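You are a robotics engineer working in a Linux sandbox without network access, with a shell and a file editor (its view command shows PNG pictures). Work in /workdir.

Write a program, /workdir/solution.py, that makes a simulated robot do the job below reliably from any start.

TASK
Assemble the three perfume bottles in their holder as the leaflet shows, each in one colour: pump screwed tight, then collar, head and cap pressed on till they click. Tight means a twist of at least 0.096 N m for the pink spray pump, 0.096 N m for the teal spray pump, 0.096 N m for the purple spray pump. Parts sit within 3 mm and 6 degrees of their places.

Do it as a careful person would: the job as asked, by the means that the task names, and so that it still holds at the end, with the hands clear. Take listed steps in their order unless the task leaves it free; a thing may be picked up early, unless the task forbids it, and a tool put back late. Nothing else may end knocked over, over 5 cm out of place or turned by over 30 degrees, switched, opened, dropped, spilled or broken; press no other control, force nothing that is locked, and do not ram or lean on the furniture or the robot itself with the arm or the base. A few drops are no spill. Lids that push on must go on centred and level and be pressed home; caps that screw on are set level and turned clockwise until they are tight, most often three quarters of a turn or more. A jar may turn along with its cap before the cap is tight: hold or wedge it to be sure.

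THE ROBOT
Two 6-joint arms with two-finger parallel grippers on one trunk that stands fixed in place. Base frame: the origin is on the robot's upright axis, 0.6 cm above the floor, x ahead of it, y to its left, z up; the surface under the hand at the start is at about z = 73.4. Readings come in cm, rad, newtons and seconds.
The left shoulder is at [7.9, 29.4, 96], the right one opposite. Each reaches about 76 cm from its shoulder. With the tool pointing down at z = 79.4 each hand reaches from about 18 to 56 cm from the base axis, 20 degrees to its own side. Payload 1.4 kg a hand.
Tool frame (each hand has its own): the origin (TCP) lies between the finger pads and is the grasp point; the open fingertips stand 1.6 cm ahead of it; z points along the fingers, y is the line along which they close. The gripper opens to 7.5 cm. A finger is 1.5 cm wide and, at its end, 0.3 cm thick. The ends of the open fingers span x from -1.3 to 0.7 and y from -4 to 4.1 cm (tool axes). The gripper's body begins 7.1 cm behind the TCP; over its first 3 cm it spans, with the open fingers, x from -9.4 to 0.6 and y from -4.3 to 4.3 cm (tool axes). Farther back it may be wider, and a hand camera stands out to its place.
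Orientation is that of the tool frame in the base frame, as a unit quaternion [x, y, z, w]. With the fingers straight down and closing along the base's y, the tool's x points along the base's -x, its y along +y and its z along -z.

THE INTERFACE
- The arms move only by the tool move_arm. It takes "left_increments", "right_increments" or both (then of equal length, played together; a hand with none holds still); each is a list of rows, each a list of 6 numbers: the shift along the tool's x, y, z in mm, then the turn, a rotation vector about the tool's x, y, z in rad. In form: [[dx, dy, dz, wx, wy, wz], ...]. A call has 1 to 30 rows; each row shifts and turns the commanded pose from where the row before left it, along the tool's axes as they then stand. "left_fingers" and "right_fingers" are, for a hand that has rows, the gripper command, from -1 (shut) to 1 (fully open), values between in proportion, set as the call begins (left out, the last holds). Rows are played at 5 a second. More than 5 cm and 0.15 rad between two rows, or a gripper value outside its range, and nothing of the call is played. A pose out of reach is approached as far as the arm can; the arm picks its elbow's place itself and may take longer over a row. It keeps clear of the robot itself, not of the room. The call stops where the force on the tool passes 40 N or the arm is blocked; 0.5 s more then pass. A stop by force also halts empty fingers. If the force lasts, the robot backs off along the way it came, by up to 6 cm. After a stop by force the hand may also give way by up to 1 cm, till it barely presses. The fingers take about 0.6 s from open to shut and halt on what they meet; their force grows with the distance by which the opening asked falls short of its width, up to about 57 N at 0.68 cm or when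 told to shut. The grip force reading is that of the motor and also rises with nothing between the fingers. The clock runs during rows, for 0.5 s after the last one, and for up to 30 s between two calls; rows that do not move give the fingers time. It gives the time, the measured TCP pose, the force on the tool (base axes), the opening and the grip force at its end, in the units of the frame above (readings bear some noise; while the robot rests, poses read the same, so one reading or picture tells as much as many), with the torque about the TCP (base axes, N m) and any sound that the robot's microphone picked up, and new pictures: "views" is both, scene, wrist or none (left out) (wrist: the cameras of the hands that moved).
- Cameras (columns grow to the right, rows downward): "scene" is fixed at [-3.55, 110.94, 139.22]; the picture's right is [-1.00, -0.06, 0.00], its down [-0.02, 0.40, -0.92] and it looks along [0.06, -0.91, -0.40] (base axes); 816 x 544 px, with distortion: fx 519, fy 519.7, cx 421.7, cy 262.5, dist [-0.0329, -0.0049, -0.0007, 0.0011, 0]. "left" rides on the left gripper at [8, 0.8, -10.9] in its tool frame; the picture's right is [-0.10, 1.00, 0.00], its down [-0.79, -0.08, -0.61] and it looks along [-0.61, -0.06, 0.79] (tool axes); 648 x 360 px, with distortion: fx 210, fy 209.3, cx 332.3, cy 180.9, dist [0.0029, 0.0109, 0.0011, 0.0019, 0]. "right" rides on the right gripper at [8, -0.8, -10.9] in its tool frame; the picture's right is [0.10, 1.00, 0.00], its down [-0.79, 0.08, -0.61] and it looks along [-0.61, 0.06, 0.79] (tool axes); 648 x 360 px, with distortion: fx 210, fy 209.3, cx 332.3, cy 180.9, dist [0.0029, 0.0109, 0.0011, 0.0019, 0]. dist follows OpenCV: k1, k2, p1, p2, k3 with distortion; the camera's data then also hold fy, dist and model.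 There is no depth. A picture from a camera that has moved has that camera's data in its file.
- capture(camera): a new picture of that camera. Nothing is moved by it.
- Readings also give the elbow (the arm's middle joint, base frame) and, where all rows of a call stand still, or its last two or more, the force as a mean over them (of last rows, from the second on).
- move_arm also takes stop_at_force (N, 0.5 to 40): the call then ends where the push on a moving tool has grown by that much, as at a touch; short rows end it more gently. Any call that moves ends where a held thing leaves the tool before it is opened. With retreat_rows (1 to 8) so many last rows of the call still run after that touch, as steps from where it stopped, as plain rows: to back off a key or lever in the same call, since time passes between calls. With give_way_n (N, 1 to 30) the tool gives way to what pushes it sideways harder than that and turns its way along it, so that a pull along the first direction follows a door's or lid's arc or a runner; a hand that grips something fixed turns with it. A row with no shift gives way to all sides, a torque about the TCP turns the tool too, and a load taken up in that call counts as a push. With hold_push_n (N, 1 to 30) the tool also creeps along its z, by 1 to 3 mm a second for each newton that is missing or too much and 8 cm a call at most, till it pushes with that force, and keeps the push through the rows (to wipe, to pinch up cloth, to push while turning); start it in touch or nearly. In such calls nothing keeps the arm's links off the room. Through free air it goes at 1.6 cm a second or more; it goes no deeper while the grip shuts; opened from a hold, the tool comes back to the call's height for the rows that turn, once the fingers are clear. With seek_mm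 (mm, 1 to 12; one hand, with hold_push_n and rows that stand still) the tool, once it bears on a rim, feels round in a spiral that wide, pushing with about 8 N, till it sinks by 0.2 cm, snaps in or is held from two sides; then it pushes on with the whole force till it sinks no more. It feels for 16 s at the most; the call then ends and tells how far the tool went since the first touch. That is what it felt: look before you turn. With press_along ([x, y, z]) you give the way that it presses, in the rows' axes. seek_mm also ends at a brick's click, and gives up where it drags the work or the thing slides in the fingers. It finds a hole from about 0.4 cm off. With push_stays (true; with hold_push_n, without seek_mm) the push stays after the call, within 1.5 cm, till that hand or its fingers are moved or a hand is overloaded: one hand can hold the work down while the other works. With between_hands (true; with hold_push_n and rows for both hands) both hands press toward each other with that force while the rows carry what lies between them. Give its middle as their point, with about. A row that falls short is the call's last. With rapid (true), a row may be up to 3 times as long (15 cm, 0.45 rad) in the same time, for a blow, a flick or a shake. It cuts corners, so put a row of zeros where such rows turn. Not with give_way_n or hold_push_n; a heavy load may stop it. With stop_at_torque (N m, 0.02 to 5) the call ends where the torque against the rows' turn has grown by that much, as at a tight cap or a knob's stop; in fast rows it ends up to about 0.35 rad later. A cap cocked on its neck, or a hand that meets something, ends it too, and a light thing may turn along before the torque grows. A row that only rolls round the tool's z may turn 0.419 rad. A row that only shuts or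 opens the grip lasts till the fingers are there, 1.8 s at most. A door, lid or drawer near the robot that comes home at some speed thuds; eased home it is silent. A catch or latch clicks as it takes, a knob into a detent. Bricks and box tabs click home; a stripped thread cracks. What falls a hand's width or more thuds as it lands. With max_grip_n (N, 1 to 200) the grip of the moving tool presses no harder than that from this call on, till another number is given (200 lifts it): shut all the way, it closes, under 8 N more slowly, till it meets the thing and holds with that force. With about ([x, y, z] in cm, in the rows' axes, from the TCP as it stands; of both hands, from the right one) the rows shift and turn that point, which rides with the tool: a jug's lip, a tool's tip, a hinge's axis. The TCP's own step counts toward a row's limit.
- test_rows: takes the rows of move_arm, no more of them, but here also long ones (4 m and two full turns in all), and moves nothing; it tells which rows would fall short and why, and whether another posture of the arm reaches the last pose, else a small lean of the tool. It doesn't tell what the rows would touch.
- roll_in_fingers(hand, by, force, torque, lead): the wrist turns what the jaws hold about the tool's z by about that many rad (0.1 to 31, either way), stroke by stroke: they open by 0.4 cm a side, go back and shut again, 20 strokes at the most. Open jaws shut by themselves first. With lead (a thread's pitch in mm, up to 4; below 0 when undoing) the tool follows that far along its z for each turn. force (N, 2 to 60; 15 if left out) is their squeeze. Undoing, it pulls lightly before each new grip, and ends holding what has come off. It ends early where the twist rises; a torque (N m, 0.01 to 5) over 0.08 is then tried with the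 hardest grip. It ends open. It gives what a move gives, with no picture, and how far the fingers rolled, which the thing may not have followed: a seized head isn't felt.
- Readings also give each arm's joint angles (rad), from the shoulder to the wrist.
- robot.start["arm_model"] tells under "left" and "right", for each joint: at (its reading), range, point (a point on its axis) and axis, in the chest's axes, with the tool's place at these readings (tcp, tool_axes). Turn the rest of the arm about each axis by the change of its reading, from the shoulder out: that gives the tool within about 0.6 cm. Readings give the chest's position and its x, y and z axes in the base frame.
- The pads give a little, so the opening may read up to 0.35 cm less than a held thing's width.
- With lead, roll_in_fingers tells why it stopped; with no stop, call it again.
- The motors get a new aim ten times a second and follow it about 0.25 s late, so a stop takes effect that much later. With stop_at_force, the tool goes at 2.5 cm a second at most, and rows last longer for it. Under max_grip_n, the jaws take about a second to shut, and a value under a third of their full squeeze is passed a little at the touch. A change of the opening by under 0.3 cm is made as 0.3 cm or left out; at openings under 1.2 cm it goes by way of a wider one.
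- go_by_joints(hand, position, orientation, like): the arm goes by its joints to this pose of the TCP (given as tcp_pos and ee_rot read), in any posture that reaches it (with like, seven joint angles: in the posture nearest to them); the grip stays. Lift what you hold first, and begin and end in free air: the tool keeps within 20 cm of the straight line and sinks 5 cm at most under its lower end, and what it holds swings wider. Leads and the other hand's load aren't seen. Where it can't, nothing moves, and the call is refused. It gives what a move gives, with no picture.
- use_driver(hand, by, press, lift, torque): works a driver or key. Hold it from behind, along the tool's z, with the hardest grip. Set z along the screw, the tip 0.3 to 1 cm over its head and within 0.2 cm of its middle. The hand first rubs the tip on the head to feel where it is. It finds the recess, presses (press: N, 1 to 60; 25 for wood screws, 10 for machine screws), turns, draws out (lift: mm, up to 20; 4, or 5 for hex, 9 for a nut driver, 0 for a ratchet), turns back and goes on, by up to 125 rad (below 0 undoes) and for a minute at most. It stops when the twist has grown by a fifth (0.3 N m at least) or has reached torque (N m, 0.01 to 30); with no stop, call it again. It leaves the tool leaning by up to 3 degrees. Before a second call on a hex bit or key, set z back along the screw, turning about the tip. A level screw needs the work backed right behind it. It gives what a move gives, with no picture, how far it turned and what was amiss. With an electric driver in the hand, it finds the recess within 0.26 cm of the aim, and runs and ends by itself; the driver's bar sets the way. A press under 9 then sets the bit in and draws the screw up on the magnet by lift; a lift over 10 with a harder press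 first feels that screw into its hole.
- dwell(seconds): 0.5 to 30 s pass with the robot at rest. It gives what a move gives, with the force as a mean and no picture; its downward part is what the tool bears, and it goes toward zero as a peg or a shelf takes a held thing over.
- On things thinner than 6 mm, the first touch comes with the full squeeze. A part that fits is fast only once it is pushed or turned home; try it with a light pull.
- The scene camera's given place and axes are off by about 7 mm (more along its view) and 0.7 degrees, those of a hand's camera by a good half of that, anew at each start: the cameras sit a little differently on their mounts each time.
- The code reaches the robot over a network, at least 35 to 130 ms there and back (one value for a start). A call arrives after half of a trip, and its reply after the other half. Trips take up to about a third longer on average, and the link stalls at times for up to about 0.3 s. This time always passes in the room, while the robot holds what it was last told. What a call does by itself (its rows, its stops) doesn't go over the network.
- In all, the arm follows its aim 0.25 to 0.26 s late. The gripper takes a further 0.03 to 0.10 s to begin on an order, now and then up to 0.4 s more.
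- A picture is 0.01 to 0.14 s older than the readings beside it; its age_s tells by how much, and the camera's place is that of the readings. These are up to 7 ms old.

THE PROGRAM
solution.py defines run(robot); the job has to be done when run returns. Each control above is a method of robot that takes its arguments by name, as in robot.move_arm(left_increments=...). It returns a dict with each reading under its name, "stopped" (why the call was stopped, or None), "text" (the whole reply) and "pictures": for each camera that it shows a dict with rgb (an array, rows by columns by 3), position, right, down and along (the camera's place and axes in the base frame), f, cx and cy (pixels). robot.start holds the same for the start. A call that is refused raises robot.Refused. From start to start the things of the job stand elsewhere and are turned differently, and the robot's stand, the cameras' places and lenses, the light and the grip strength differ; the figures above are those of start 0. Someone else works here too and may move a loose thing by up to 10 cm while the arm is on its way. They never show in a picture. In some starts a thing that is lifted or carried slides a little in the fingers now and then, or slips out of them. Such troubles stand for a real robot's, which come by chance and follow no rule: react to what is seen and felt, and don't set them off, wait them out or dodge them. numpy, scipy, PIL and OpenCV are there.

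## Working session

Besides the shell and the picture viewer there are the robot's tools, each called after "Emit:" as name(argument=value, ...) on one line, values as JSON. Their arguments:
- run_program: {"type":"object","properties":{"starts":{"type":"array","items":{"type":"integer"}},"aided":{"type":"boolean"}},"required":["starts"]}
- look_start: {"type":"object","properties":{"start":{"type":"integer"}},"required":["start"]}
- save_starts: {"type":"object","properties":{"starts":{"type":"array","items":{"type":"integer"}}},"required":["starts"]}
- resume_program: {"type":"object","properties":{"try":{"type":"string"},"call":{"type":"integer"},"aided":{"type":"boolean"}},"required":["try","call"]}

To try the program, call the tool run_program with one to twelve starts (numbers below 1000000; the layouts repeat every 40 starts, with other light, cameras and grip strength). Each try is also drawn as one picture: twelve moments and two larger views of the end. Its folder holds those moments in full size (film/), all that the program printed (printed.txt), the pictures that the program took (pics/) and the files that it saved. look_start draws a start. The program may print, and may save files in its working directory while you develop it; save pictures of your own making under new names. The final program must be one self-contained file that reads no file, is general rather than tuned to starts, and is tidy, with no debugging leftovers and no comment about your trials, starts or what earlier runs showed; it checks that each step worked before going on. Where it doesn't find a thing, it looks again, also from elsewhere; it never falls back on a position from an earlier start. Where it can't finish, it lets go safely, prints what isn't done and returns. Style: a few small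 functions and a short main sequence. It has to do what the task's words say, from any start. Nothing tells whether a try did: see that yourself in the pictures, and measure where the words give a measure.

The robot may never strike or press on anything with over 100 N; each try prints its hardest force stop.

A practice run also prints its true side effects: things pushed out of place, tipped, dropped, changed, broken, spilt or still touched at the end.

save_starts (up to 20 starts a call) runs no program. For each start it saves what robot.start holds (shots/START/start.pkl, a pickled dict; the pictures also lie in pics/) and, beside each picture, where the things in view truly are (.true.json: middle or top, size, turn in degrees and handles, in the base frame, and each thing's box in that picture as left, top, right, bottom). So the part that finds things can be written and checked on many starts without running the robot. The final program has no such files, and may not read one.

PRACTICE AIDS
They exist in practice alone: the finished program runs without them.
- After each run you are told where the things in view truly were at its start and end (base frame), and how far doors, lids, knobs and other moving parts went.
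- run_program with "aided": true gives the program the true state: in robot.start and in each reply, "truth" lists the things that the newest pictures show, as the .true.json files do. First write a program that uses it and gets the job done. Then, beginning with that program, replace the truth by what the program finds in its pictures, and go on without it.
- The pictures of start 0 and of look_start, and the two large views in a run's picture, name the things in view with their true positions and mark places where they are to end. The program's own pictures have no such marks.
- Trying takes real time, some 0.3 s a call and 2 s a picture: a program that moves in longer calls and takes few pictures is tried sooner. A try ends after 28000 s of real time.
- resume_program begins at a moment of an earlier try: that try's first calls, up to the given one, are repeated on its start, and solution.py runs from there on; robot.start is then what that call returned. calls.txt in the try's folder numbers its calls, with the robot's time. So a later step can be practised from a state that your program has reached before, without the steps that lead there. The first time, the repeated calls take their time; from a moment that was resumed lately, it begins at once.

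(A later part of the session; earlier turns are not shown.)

```bash
cd /workdir && cat src/c_vision.py src/d_world.py
```

```text
# ---------------------------------------------------------------- pictures

GREY_PATCH = np.s_[305:345, 230:400]  # the gripper's body, which gives the white balance


def sample(image, pixels):
    pixels = pixels.astype(np.float32)
    flat = pixels[None] if pixels.ndim == 2 else pixels
    values = cv2.remap(image, flat[..., 0], flat[..., 1], cv2.INTER_LINEAR, borderMode=cv2.BORDER_REPLICATE)
    return (values[0] if pixels.ndim == 2 else values).astype(np.float32) / 255


def colour_masks(rgb):
    logs = np.log(cv2.GaussianBlur(rgb.astype(np.float32), (0, 0), 0.7) + 6)
    logs -= logs[GREY_PATCH].mean((0, 1))
    red, light, blue = logs[..., 0] - logs[..., 1], logs[..., 1], logs[..., 2] - logs[..., 1]
    neutral = np.hypot(red, blue) < 0.16
    masks = {"pink": (red > 0.36) & (blue > -0.04) & (blue < 0.75 * red),
             "purple": (blue > 0.2) & (red > 0.1) & (blue > 0.9 * red),
             "teal": (red < -0.17) & (blue > 0.6 * red - 0.1),
             "wooden": (blue < -0.15) & (red > 0.03) & (red < 0.1 - 1.1 * blue),
             "white": neutral & (light > 0.55),
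             "black": neutral & (light < 0.4)}
    wood = masks["wooden"]
    masks["pale"] = wood
    if wood.sum() > 1000:  # the holder's wood is yellower and lighter than the table's
        yellow = blue * np.median(red[wood]) / np.median(blue[wood]) - red
        masks["pale"] = wood * np.clip((yellow + 0.12 * (light - np.median(light[wood]))) / 0.16, 0, 1)
    masks = {name: (mask * 255).astype(np.uint8) for name, mask in masks.items()}
    masks["purple"] = cv2.dilate(masks["purple"], np.ones((3, 3))) * (blue > -0.05)  # its edge drowns in the wood's colour
    return masks


class Picture:
    """A hand camera's picture with the state in which the arm took it."""

    def __init__(self, data, arm):
        self.arm, self.posture, self.opening = arm, arm.posture, arm.opening
        self.rgb = np.ascontiguousarray(data["rgb"], np.uint8)
        self.size = np.array(self.rgb.shape[1::-1])
        self.focal = np.array([data["f"], data.get("fy", data["f"])])
        self.centre = np.array([data["cx"], data["cy"]])
        self.distortion = np.array(data.get("dist", np.zeros(5)))
        self.masks = colour_masks(self.rgb)
        self.free = self.beside_gripper()

    @property
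    def camera(self):
        return self.arm.true_hand(self.posture) @ self.arm.mount

    def project(self, points):
        """Pixels of points that are given in the camera's frame."""
        x, y = np.moveaxis(points[..., :2] / np.maximum(points[..., 2:], 0.1), -1, 0)
        k1, k2, p1, p2 = self.distortion[:4]
        square = np.minimum(x * x + y * y, 4)
        radial = 1 + k1 * square + k2 * square ** 2 + 2 * np.clip(p1 * y + p2 * x, -0.01, 0.01)
        return np.stack([x * radial + p2 * square, y * radial + p1 * square], -1) * self.focal + self.centre

    def ray(self, pixel):
        ray = np.r_[(pixel - self.centre) / self.focal, 1]
        return ray + np.r_[(pixel - self.project(ray)) / self.focal, 0]

    def point_at(self, pixel, height):
        camera = self.camera
        ray = camera[:3, :3] @ self.ray(pixel)
        return camera[:3, 3] + ray * (height - camera[2, 3]) / min(ray[2], -0.01)

    def beside_gripper(self):
        """Mask of what neither the picture's border nor the hand itself hides."""
        hidden = np.full(self.rgb.shape[:2], 255, np.uint8)
        hidden[1:-1, 1:-1] = 0
        solids = [finger[k:k + 2].reshape(-1, 3) for finger in finger_corners(self.opening) for k in range(5)]
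        solids.append(np.array(list(itertools.product((0.7, -4), (-5.5, 5.5), (-6.0, -13)))))
        for solid in solids:
            pixels = self.project(local(self.arm.mount, solid))
            cv2.fillConvexPoly(hidden, cv2.convexHull(np.round(pixels).astype(np.int32)), 255)
        return 255 - cv2.dilate(hidden, np.ones((7, 7)))


def fingertip_pixels(pictures):
    """The open fingertips, which stay sharp in the mean of pictures from different places."""
    mean = np.mean([picture.rgb[..., 0] for picture in pictures], axis=0, dtype=np.float32)
    tips = []
    for side in (-1, 1):
        guess = pictures[0].project(local(pictures[0].arm.mount, OPEN_TIP * [1, side, 1]))
        left, top = np.round(guess).astype(int) - 35
        window = cv2.resize(mean[top:top + 70, left:left + 70], None, fx=4, fy=4, interpolation=cv2.INTER_CUBIC)
        dark = np.percentile(window[-40:], 8)
        mask = window < dark + 0.4 * (np.percentile(window, 60) - dark)
        labels = cv2.connectedComponents(mask.astype(np.uint8))[1]
        rows, columns = np.nonzero(labels == np.bincount(labels[-1], labels[-1] > 0).argmax())
        corner = np.array([columns[rows < rows.min() + 8].mean(), rows.min()])
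        tips.append((corner + 0.5) / 4 - 0.5 + [left, top])
    return tips


# ---------------------------------------------------------------- outlines

class Outline:
    """Points on the outline that a thing should show in a picture."""

    def __init__(self, thing, picture, camera):
        self.thing, self.picture, self.camera = thing, picture, camera
        self.view = inv(camera) @ thing.frame
        self.range = norm(thing.middle - camera[:3, 3])
        solids = HOLDER_RIMS if thing.kind == "holder" else [prism.corners for prism in thing.prisms]
        solids = [apply(self.view, solid) for solid in solids]
        self.hulls, self.points, self.normals = [], np.zeros((0, 3)), np.zeros((0, 2))
        pixels = picture.project(np.vstack(solids))
        self.low, self.high = pixels.min(0) - 3, pixels.max(0) + 3
        if thing.kind in (*KINDS, "holder") and (self.high > 0).all() and (self.low < picture.size).all():
            self.trace(solids)
        self.whole = max(len(self.points), 1)

    def trace(self, solids):
        owners = []
        for index, solid in enumerate(solids):
            if self.thing.kind == "holder":
                solid = np.vstack([np.linspace(a, b, 12) for a, b in zip(solid, np.roll(solid, 1, 0))])
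                solid = solid[solid[:, 2] > 0.4 * norm(solid[:, :2], axis=1)]
            if len(solid) < 14 or solid[:, 2].min() < 1:
                continue
            flat = (solid[:, :2] / solid[:, 2:]).astype(np.float32)
            start = solid[cv2.convexHull(flat, returnPoints=False).ravel()]
            corners = self.picture.project(start)
            sides = np.roll(corners, -1, 0) - corners
            normals = unit(sides[:, ::-1] * [1, -1])
            ends = np.cumsum(norm(sides, axis=1))
            steps = np.arange(0.01, ends[-1] - 0.01, max(1.5, ends[-1] / 90))
            side = np.searchsorted(ends, steps)
            rest = ((ends[side] - steps) / norm(sides[side], axis=1))[:, None]
            is_pocket = self.thing.kind == "holder" and index > 0
            self.points = np.vstack([self.points, start[side] * rest + np.roll(start, -1, 0)[side] * (1 - rest)])
            self.normals = np.vstack([self.normals, normals[side] * (-1 if is_pocket else 1)])
            owners += [len(self.hulls)] * len(side)
            real = norm(sides, axis=1) > 1e-3
            self.hulls.append((normals[real], (normals * corners).sum(1)[real]))
        if self.thing.kind != "holder" and len(self.hulls) > 1:
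            outside = self.outside(self.pixels)
            outside[owners, np.arange(len(owners))] = np.inf
            self.keep(outside.min(0) > 1)

    @property
    def pixels(self):
        return self.picture.project(self.points)

    def outside(self, pixels):
        """How far pixels lie outside each of the thing's convex pieces."""
        return np.array([(pixels @ normals.T - offsets).max(1) for normals, offsets in self.hulls])

    def keep(self, chosen):
        self.points, self.normals = self.points[chosen], self.normals[chosen]

    def in_sight(self, points, others):
        """Which of the points no other thing hides or blends with."""
        if not len(points):
            return np.zeros(0, bool)
        pixels, eye = self.picture.project(points), self.camera[:3, 3]
        clear = sample(self.picture.free, pixels) > 0.9
        for other in others:
            if other.thing is self.thing or (other.low > pixels.max(0)).any() or (other.high < pixels.min(0)).any():
                continue
            if other.thing.kind not in KINDS:
                clear &= ~blocks_sight(other.thing, apply(self.camera, points), eye)
            elif other.hulls and (other.range < self.range or other.thing.colour == self.thing.colour
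                                  or self.thing.kind not in KINDS):
                clear &= other.outside(pixels).min(0) > 2
        return clear

    def contrast(self, reach):
        """The best share of the outline that has the thing's colour inside only, and the points' shifts."""
        mask, pixels = self.picture.masks[self.thing.colour], self.pixels
        steps = np.linspace(-reach, reach, 2 * int(min(reach, 12)) + 1)
        turns = np.linspace(-reach, reach, 7) / 2 if self.thing.kind == "holder" else [0]
        moves = np.stack(np.meshgrid(steps, steps, turns), -1).reshape(-1, 1, 3)
        spokes = (pixels - pixels.mean(0))[:, ::-1] * [1, -1]
        spokes /= norm(spokes, axis=1).max() + 1e-9
        some = slice(0, None, len(pixels) // 50 + 1)
        places, across = pixels[some] + moves[..., :2] + moves[..., 2:] * spokes[some], self.normals[some] * max(1.2, reach / 10)
        scores = (sample(mask, places - across) - sample(mask, places + across)).mean(1)
        best = np.argmax(scores - 0.1 * norm(moves[:, 0], axis=1) / (reach + 1))
        return scores[best], moves[best, :, :2] + moves[best, :, 2:] * spokes

    def edge_offsets(self, offsets, reach):
        """How far out the picture's edge lies from each point, and where there is one."""
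        pixels, rgb = self.pixels, self.picture.rgb

        def across(image, offsets, steps):
            return sample(image, pixels[:, None] + (offsets[:, None] + steps)[..., None] * self.normals[:, None])

        steps = np.arange(-reach, reach + 0.1, 0.5)
        if self.thing.kind == "holder":
            inner, outer = (np.log(across(rgb, offsets + d, steps)[..., 1] + 0.03) for d in (-0.7, 0.7))
            strength = (inner - outer) * across(self.picture.masks["wooden"], offsets - 2, steps) / 0.07
        else:
            mask = self.picture.masks[self.thing.colour]
            strength = sum(across(mask, offsets - d, steps) - across(mask, offsets + d, steps)
                           for d in (0.5, 1.5, 2.5)) / 2.2
        offsets = offsets + steps[(strength * (1 - 0.03 * np.abs(steps))).argmax(1)]
        for _ in range(2):
            profile = across(rgb, offsets, np.arange(-2, 2.1, 0.5)) ** 1.8
            inner, outer = profile[:, :2].mean(1), profile[:, -2:].mean(1)
            weights, shade = inner - outer, unit(inner + outer)
            if self.thing.kind in KINDS:
                weights = weights - 0.8 * shade * (weights * shade).sum(1, keepdims=True)
            share = np.einsum("nkc,nc->nk", profile - outer[:, None], weights)
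            share /= ((inner - outer) * weights).sum(1, keepdims=True) + 1e-9
            offsets = offsets + 0.5 * np.clip(share[:, 1:-1], -0.2, 1.2).sum(1) - 1.75
        return offsets, strength.max(1) > 1

    def rod_offsets(self, others, shift, reach):
        """Points on the middle line of a pump's white rods, their normals and offsets."""
        spots = np.array([[height, rod.radius] for rod in self.thing.rods
                          for height in np.arange(rod.bottom + 0.25, rod.top - 0.15, 0.15)])
        points = apply(self.view, np.outer(spots[:, 0], Z))
        pixels = self.picture.project(points)
        widths = np.maximum(spots[:, 1] * self.picture.focal[0] / np.maximum(points[:, 2], 1), 1)
        normals = unit((self.picture.project(points + 0.01 * self.view[:3, 2]) - pixels)[:, ::-1] * [1, -1])
        steps = (normals @ shift)[:, None] + np.arange(-reach, reach + 0.1, 0.125)

        def blue(offsets):
            places = pixels[:, None] + (steps + offsets[:, None])[..., None] * normals[:, None]
            return sample(self.picture.rgb, places).min(-1)

        rises = [blue(side * (widths - 0.8)) - blue(side * (widths + 0.8)) for side in (-1, 1)]
        best = np.arange(len(points)), cv2.blur(rises[0] + rises[1], (7, 1)).argmax(1)
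        found = np.minimum(*rises)[best] > 0.02 + 0.1 * blue(0 * widths)[best]
        found &= self.in_sight(points, others) & (self.outside(pixels).min(0) > 2)
        return points[found], normals[found], steps[best][found]

    def slopes(self, points, normals):
        """Change of the points' offsets with a twist of the thing, in world axes."""
        depth = points[:, 2:]
        push = np.c_[normals, -(normals * points[:, :2] / depth).sum(1)] * self.picture.focal[0] / depth
        axes = self.camera[:3, :3]
        return np.c_[push @ axes.T, np.cross(points - self.view[:3, 3], push) @ axes.T]


def blocks_sight(fixture, points, eye):
    """Which points lie behind a box-shaped fixture; the holder's pockets are open."""
    prism, points, eye = fixture.prisms[0], local(fixture.frame, points), local(fixture.frame, eye)
    rays = eye - points + 1e-9
    crossings = [(np.r_[side * (prism.half + 0.15), height] - points) / rays
                 for side, height in ((-1, prism.bottom - 1), (1, prism.top + 0.15))]
    enters, leaves = np.minimum(*crossings).max(1), np.maximum(*crossings).min(1)
    hidden = (enters < leaves) & (leaves > 0) & (enters < 1)
    if fixture.kind == "holder":
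        for pocket in np.outer((-1, 0, 1), [0, POCKET_STEP]):
            ends = points[:, :2], (points + leaves[:, None] * rays)[:, :2]
            hidden &= np.max([box_distance(end - pocket, POCKET_HALF) for end in ends], axis=0) > 0
    return hidden


class Match:
    """The edges found along an outline, as normal equations for the thing's twist."""

    def __init__(self, outline, others, search, reach):
        self.thing = outline.thing
        self.plain = len(outline.points) > 0.6 * outline.whole and outline.range < 40
        self.filled = sample(outline.picture.masks[self.thing.colour], outline.pixels - 2.5 * outline.normals).mean()
        shifts = outline.contrast(search)[1] if search > reach else 0 * outline.normals
        shift, expected = shifts[0], (outline.normals * shifts).sum(1)
        offsets, found = outline.edge_offsets(expected, reach)
        self.share = np.mean(found & (np.abs(offsets) < 1))
        self.found = found.mean() > (0.2 if self.thing.kind not in KINDS else 0.4) and found.sum() >= 8
        expected = expected[found]
        slopes, offsets = outline.slopes(outline.points[found], outline.normals[found]), offsets[found]
        slopes = np.c_[slopes, outline.normals[found], np.ones(len(offsets))]
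        if self.thing.rods:
            points, normals, more = outline.rod_offsets(others, shift, max(reach, min(search, 8)))
            slopes = np.vstack([slopes, np.c_[outline.slopes(points, normals), normals, np.zeros(len(more))]])
            offsets, expected = np.r_[offsets, more], np.r_[expected, normals @ shift]
        weights = 1 / (1 + ((offsets - expected) / (0.3 * reach)) ** 2) ** 2 / (0.25 * reach) ** 2
        # The last three unknowns let a whole outline shift and swell a little, and are eliminated.
        matrix = slopes.T @ (slopes * weights[:, None]) + np.diag([0] * 6 + [100, 100, 25])
        vector = slopes.T @ (weights * offsets)
        carry = matrix[:6, 6:] @ inv(matrix[6:, 6:])
        self.matrix, self.vector = matrix[:6, :6] - carry @ matrix[6:, :6], vector[:6] - carry @ vector[6:]


# ---------------------------------------------------------------- the model of the room

STANDING = np.array([1, 1, 0.01, 0.002, 0.002, 0.2])  # doubt about a thing that stands on the table
LYING = np.array([1, 1, 0.5, 0.15, 0.15, 0.15])


class World:
    """All things and both arms' errors, with one joint covariance."""

    def __init__(self, robot):
        self.covariance = np.zeros((0, 0))
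        self.slots = {}
        self.things = {}
        self.lost = {(colour, kind): Thing(kind, colour) for kind in KINDS for colour in COLOURS}
        self.overview = []  # pictures of the whole table
        self.arms = [Arm(robot, side, self) for side in SHOULDERS]

    def doubt(self, owner, deviations, anew=False):
        """Add to the uncertainty of an arm or a thing, or set it anew."""
        if owner not in self.slots:
            self.slots[owner] = len(self.covariance) + np.arange(len(deviations))
            self.covariance = np.pad(self.covariance, (0, len(deviations)))
        slot = self.slots[owner]
        if anew:
            self.fade(slot, 0)
        self.covariance[slot, slot] += np.square(deviations)

    def fade(self, slot, factor):
        self.covariance[slot] *= factor
        self.covariance[:, slot] *= factor

    def add(self, thing, deviations):
        self.things[thing.colour, thing.kind] = thing
        self.lost.pop((thing.colour, thing.kind), None)
        self.doubt(str(thing), deviations, anew=True)

    def lose(self, thing):
        self.lost[thing.colour, thing.kind] = self.things.pop((thing.colour, thing.kind)).at(thing.frame)

    def fasten(self, part):
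        self.things[part.colour, "bottle"].join(self.things.pop((part.colour, part.kind)))

    def correct(self, step):
        for arm in self.arms:
            arm.correct(step[self.slots[arm]])
        for thing in self.things.values():
            thing.place = nudge(thing.place, step[self.slots[str(thing)]])

    def state(self):
        """What is needed to undo later corrections."""
        return [(owner, vars(owner).copy()) for owner in (*self.arms, *self.things.values())], self.covariance.copy()

    def restore(self, state):
        owners, self.covariance = state
        for owner, values in owners:
            vars(owner).update(values)

    def constrain(self, thing, frame, deviations, support=None):
        """Correct the model by knowing how a thing rests on the table or on another thing."""
        slopes = self.thing_slopes(thing)
        if support:
            slopes -= lever(frame[:3, 3] - support.frame[:3, 3]) @ self.thing_slopes(support)
        spread = self.covariance @ slopes.T
        gain = spread @ inv(slopes @ spread + np.diag(np.square(deviations)))
        self.correct(gain @ gap(thing.frame, frame))
        self.covariance = self.covariance - gain @ spread.T

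    def hand_slopes(self, arm, posture, point):
        """Twist of a point that rides with the hand, by all unknowns."""
        slopes = np.zeros((6, len(self.covariance)))
        slopes[:, self.slots[arm]] = lever(point - arm.true_hand(posture)[:3, 3]) @ arm.error_slopes(posture)
        return slopes

    def thing_slopes(self, thing):
        slopes, axes = np.zeros((6, len(self.covariance))), np.eye(3)
        if thing.arm:
            slopes, axes = self.hand_slopes(thing.arm, thing.arm.posture, thing.frame[:3, 3]), thing.arm.hand[:3, :3]
        slopes[:, self.slots[str(thing)]] = np.kron(np.eye(2), axes)
        return slopes

    def hand_over(self, thing, arm):
        """From now on the thing rides with this arm's hand or, given None, rests where it is."""
        slot, before = self.slots[str(thing)], self.thing_slopes(thing)
        thing.place, thing.arm = inv(arm.hand) @ thing.frame if arm else thing.frame, arm
        after, change = self.thing_slopes(thing), np.eye(len(self.covariance))
        change[slot] += after[:, slot].T @ (before - after)
        self.covariance = change @ self.covariance @ change.T

    def outlines(self, picture):
        camera = picture.camera
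        return [Outline(thing, picture, camera) for thing in self.things.values()]

    def matches(self, picture, covariance, widest, reach):
        """Each visible thing's match, with the slopes of its twist against the camera."""
        outlines = self.outlines(picture)
        camera_slopes = self.hand_slopes(picture.arm, picture.posture, np.zeros(3))
        for outline in outlines:
            outline.keep(outline.in_sight(outline.points, outlines))
            if len(outline.points) >= 10:
                slopes = self.thing_slopes(outline.thing) - lever(outline.thing.frame[:3, 3]) @ camera_slopes
                moves = outline.slopes(outline.points, outline.normals)
                spread = np.sqrt(np.max((moves @ (slopes @ covariance @ slopes.T) * moves).sum(1)) + 1e-6)
                yield Match(outline, outlines, min(3 * spread, widest), reach), slopes

    def observe(self, picture):
        """Correct the model by a picture. Gives, for things in view, the share of outline that fits."""
        size = len(self.covariance)
        change, covariance, matches = np.zeros(size), self.covariance, []
        for widest, reach in ((24, 4), (12, 4), (0, 3), (0, 2), (0, 2)):
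            matches = list(self.matches(picture, covariance, widest, reach))
            matrix, vector = np.zeros((size, size)), np.zeros(size)
            for match, slopes in matches:
                if match.found and (reach > 2 or match.share > 0.3):
                    matrix += slopes.T @ match.matrix @ slopes
                    vector += slopes.T @ match.vector
            covariance = np.linalg.solve(np.eye(size) + self.covariance @ matrix, self.covariance)
            step = covariance @ (vector + matrix @ change) - change
            change += step
            self.correct(step)
        self.covariance = (covariance + covariance.T) / 2
        for match, _ in matches:
            match.thing.misses = 0 if match.filled > 0.25 else match.thing.misses + match.plain
        return {match.thing: match.share for match, _ in matches}

    def clearance(self, balls, skip=(), table=True):
        """Least distance of each set of balls (centre and radius) from the table and the things on it."""
        points, radii = balls[..., :3], balls[..., 3]
        room = (points[..., 2] - radii).min(-1) + (0 if table else np.inf)
        for thing in self.things.values():
            if thing not in skip and not thing.arm:
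                size = 20 if thing.kind == "holder" or thing.kind == "block" else 30 if thing.kind == "leaflet" else 8
                near = np.square(points - thing.middle).sum(-1) < np.square(size + radii)
                distances = np.full(radii.shape, np.inf)
                distances[near] = thing.distance(points[near]) - radii[near]
                room = np.minimum(room, distances.min(-1) - (0.7 if thing.kind == "leaflet" else 0))
        return room
```

```bash
cd /workdir && cat src/e_arm.py
```

```text
# ---------------------------------------------------------------- arms

# An arm's errors, six numbers a row: shift of the tool (x, y) with height and turn of the base, joint offsets,
# sag per torque, backlash, twist of the tool, and a twist that is new in each posture.
USUAL_ERRORS = np.array([[0.2, 0, -74.0, 0, -0.016, 0], [0] * 6, [0, 0.0009, 0.0004, 0.011, 0.018, 0],
                         [0.0022, 0.0004, 0.0003, 0.0004, 0.0007, 0.0007], [0] * 6, [0] * 6])
ERROR_DOUBTS = np.array([[0.4, 0.4, 1.0, 0.004, 0.006, 0.003], [0.012, 0.015, 0.015, 0.055, 0.04, 0.045],
                         [0, 0.001, 0.002, 0.004, 0.006, 0.004], [0.0005] * 6,
                         [0.3, 0.3, 0.3, 0.008, 0.012, 0.025], [0.04] * 3 + [0.0015] * 3])
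ERROR_DRIFT = np.array([[0.02] * 3 + [0.0004] * 3, [0.0006] * 6] + [[0] * 6] * 4)
ASTRAY = np.array([[0] * 6] * 5 + [[0.5] * 3 + [0.015] * 3])  # doubt about an arm whose picture doesn't fit
# Most of the shift makes up for the joint offsets in a middle posture, and it turns no joint by more than this.
MIDDLE_TWISTS, MOST_SHIFTING = joint_twists(np.array([0, 0.2, 0.15, 1.22, 0, 0]))[:2], 0.16
STIFFNESS = np.array([80, 80, 80, 10, 10, 10])  # N m per rad
BEAM_MIDDLE, BEAM_HALF = np.array([0, 0, 83.3]), np.array([16.3, 43, 4.3])  # carries the shoulders; base frame
SHOULDER_HALF = np.array([7.0, 7.0, 6.0])


class Trouble(Exception):
    """A step has not worked."""


class Posture:
    """Joint angles, the side of its backlash that each joint rests on, and the torques on them."""

    def __init__(self, joints, lash):
        self.joints, self.lash, self.torques = joints, lash, weight_torques(joints)


class Arm:
    """One arm: its readings, its command and where its hand truly is."""

    def __init__(self, robot, side, world):
        self.robot, self.side, self.world = robot, side, world
        self.shoulder = SHOULDERS[side]
        self.errors = USUAL_ERRORS.copy()
        self.posture = self.picture = None
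        self.slack = np.zeros(6)  # by which the joints trail their command in free air
        self.clicks = 0
        self.tried = []  # hand poses that have been worked at since the last success
        self.least_opening = 0  # below which the jaws have lost what they held
        world.doubt(self, ERROR_DOUBTS.ravel())
        self.read(robot.start)
        self.command = self.reading
        data = robot.start["pictures"][side]
        axes = Rotation.from_matrix(np.transpose([data["right"], data["down"], data["along"]])).as_matrix()
        self.mount = inv(self.reading) @ pose(data["position"], axes)

    @property
    def held(self):
        return next((thing for thing in self.world.things.values() if thing.arm is self), None)

    def read(self, reply):
        self.reply = reply
        axes = Rotation.from_quat(reply[f"{self.side}_ee_rot"]).as_matrix()
        self.reading = pose(reply[f"{self.side}_tcp_pos"], axes)
        self.opening, self.squeeze = reply[f"{self.side}_gripper_width"], reply[f"{self.side}_finger_force"]
        self.force, self.moment = (np.array(reply[f"{self.side}_{name}"]) for name in ("ft_force", "moment"))
        self.clicks += any(sound in str(reply.get("heard")) for sound in ("snap", "click"))
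        joints = solve_joints(shifted(self.reading, -self.shoulder))[0]
        lash = np.clip(self.posture.lash - (joints - self.posture.joints) / 0.0022, -1, 1) if self.posture else 0 * joints
        self.take(Posture(joints, lash))

    def take(self, posture):
        """Go over to another posture; the farther off it is, the less the known errors hold."""
        way = norm(posture.joints - self.posture.joints) if self.posture else 0
        kept = 0.9 * np.exp(-way / 0.3)
        self.errors = np.vstack([self.errors[:5], kept * self.errors[5]])
        self.world.fade(self.world.slots[self][-6:], kept)
        drift = ERROR_DRIFT * np.sqrt(way)
        drift[5] = ERROR_DOUBTS[5] * np.sqrt(1 - kept ** 2)
        self.world.doubt(self, drift.ravel())
        self.posture = posture
        self.hand = self.true_hand(posture)

    def correct(self, step):
        self.errors = self.errors + step.reshape(6, 6)
        self.hand = self.true_hand(self.posture)

    @property
    def base(self):
        return nudge(pose(self.shoulder), self.errors[0] * [0, 0, 1, 1, 1, 1])

    def shifting(self, joints):
        """The joint errors that shift the tool, and their rates per shift."""
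        rates, shift = shifting_rates(joints), self.errors[0, :2] - MIDDLE_TWISTS @ self.errors[1]
        rates = rates / np.maximum(np.abs(rates @ shift).max(-1) / MOST_SHIFTING, 1)[..., None, None]
        return rates @ shift, rates

    def joint_errors(self, joints, torques):
        return self.shifting(joints)[0] + self.errors[1] + self.errors[2] * torques

    def true_joints(self, posture):
        return posture.joints + self.joint_errors(posture.joints, posture.torques) + self.errors[3] * posture.lash

    def true_hand(self, posture):
        return nudge(self.base @ link_frames(self.true_joints(posture))[6] @ nudge(pose(), self.errors[4]), self.errors[5])

    def error_slopes(self, posture):
        hand, twists = self.true_hand(posture), joint_twists(self.true_joints(posture))
        shifts = twists @ self.shifting(posture.joints)[1]
        return np.hstack([shifts, lever(hand[:3, 3] - self.base[:3, 3])[:, 2:], twists - shifts @ MIDDLE_TWISTS,
                          twists * posture.torques, twists * posture.lash, np.kron(np.eye(2), hand[:3, :3]), np.eye(6)])

    def joints_for(self, hands, torques=None, rounds=1):
        """Joint readings that bring the hand to true poses, and their room to the limits."""
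        joints = true = solve_joints(inv(self.base) @ hands @ inv(nudge(pose(), self.errors[4])))[0]
        for _ in range(rounds):
            joints = true - self.joint_errors(joints, self.posture.torques if torques is None else torques)
        return joints, np.minimum(np.minimum(joints - LOWEST, HIGHEST - joints).min(-1), true[..., 2] - LOWEST[2])

    def exact_joints(self, hand):
        return self.joints_for(hand, weight_torques(self.joints_for(hand)[0]), 4)[0]

    def hands_at(self, joints):
        true = joints + self.joint_errors(joints, self.posture.torques)
        return self.base @ link_frames(true)[6] @ nudge(pose(), self.errors[4])

    def balls(self, hands, opening):
        """The hand, its wrist motor and its forearm at these poses as balls, and their room to the robot's body."""
        balls = hand_balls(opening)
        elbow, wrist, tool = shifted(link_frames(self.joints_for(hands)[0])[[2, 4, 6]], self.shoulder)
        centres = np.hstack([apply(tool, balls[:, :3]), apply(wrist, np.array([6.5 * Z])),
                             apply(elbow, np.linspace(LINKS[3], [6, 0, 6], 4))])
        radii = np.tile(np.r_[balls[:, 3], [4.3] * 5], (len(hands), 1))
        room = np.minimum(box_distance(centres - BEAM_MIDDLE, BEAM_HALF), box_distance(centres - self.shoulder, SHOULDER_HALF))
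        return np.dstack([apply(hands @ inv(tool), centres), radii]), (room - radii).min(1)

    def rows_to(self, command):
        """Advance the command to a pose by as few rows as may be, rounded as the robot rounds them."""
        twist = gap(self.command, command)
        for left in range(int(max(norm(twist[:3]) / 4.8, norm(twist[3:]) / 0.145)), -1, -1):
            step = gap(pose(), inv(self.command) @ command) / (left + 1)
            step = np.r_[step[:3].round(2), step[3:].round(3)]
            self.command = self.command @ nudge(pose(), step)
            yield (step * [10, 10, 10, 1, 1, 1]).round(3).tolist()

    def play(self, commands, opening=None, **options):
        """Send commanded poses."""
        if opening is not None:
            options[f"{self.side}_fingers"] = float(np.clip(2 * opening / FULL_OPENING - 1, -1, 1))
        rows = [row for command in commands for row in self.rows_to(command)]
        for first in range(0, len(rows), 30):
            try:
                self.read(self.robot.move_arm(**{f"{self.side}_increments": rows[first:first + 30]}, **options))
                stopped = self.reply["stopped"]
            except self.robot.Refused as refusal:
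                stopped = refusal
            if stopped or "out of reach" in self.reply["text"]:
                self.command = self.reading
            if stopped:
                raise Trouble(f"the {self.side} arm was stopped: {stopped}")
            if self.held and self.opening < self.least_opening:
                raise Trouble(f"the {self.held} has slipped out")

    def snap(self):
        """Come to rest and take a picture."""
        self.play([self.command], views="wrist")
        self.picture = Picture(self.reply["pictures"][self.side], self)
        return self.picture

    def look(self):
        return self.world.observe(self.snap())

    def aim(self):
        """The joint angles that are commanded now."""
        return solve_joints(shifted(self.command, -self.shoulder))[0]

    def change_to(self, hand):
        """The change of the joint angles that takes the hand to a true pose."""
        return self.exact_joints(hand) - self.exact_joints(self.hand)

    def drive(self, path, **options):
        self.play(list(shifted(link_frames(np.array(path))[6], self.shoulder)), **options)

    def slide(self, hand, step=1.0, **options):
        """Move the hand straight to a true pose, by changing the command as much as the hand is off."""
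        twist, aim = gap(self.hand, hand), self.aim()
        count = int(max(norm(twist[:3]) / step, norm(twist[3:]) / (0.05 * step))) + 1
        self.drive([aim + self.change_to(nudge(self.hand, twist * (k + 1) / count)) for k in range(count)], **options)

    def strain(self, force):
        """The change of the command that makes the blocked hand push down with a force."""
        return joint_twists(self.true_joints(self.posture))[2] * -force / 100 / STIFFNESS

    def relax(self):
        """Stop pushing."""
        self.drive(np.linspace(self.aim(), self.posture.joints + self.slack, 4)[1:])

    def settle(self, hand, within=0.06, tries=8):
        """Correct the command until the hand rests at a true pose."""
        for _ in range(tries):
            if norm(gap(self.hand, hand) * [1, 1, 0.7, 3, 3, 3]) < within:
                break
            self.drive([self.aim() + 0.7 * self.change_to(hand)])

    def joint_path(self, waypoints, pace=1.0):
        """Joint angles through the waypoints, in steps that one row can take."""
        path = []
        for start, end in zip(waypoints, waypoints[1:]):
            tools = link_frames(np.linspace(start, end, 9))[6]
            steps = inv(tools[:-1]) @ tools[1:]
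            size = max(norm(steps[:, :3, 3], axis=1).max() / 3.0, norm(rotvec(steps[:, :3, :3]), axis=1).max() / 0.12)
            path += list(np.linspace(start, end, int(8 * size / pace) + 2)[1:])

    def follow(self, waypoints, pace=1.0, **options):
        self.drive(self.joint_path([self.aim(), *waypoints], pace), **options)

    def calibrate_mount(self, pictures):
        """Place the camera against the fingers by where it sees their tips."""
        rays = [self.mount[:3, :3] @ pictures[0].ray(tip) for tip in fingertip_pixels(pictures)]
        first, second = (ray / ray[2] for ray in rays)
        position = OPEN_TIP * [1, 0, 1] - (first + second) * OPEN_TIP[1] / norm(second - first)
        if norm(position - self.mount[:3, 3]) < 1.8:
            self.mount[:3, 3] = position
        for picture in pictures:
            picture.free = picture.beside_gripper()
```

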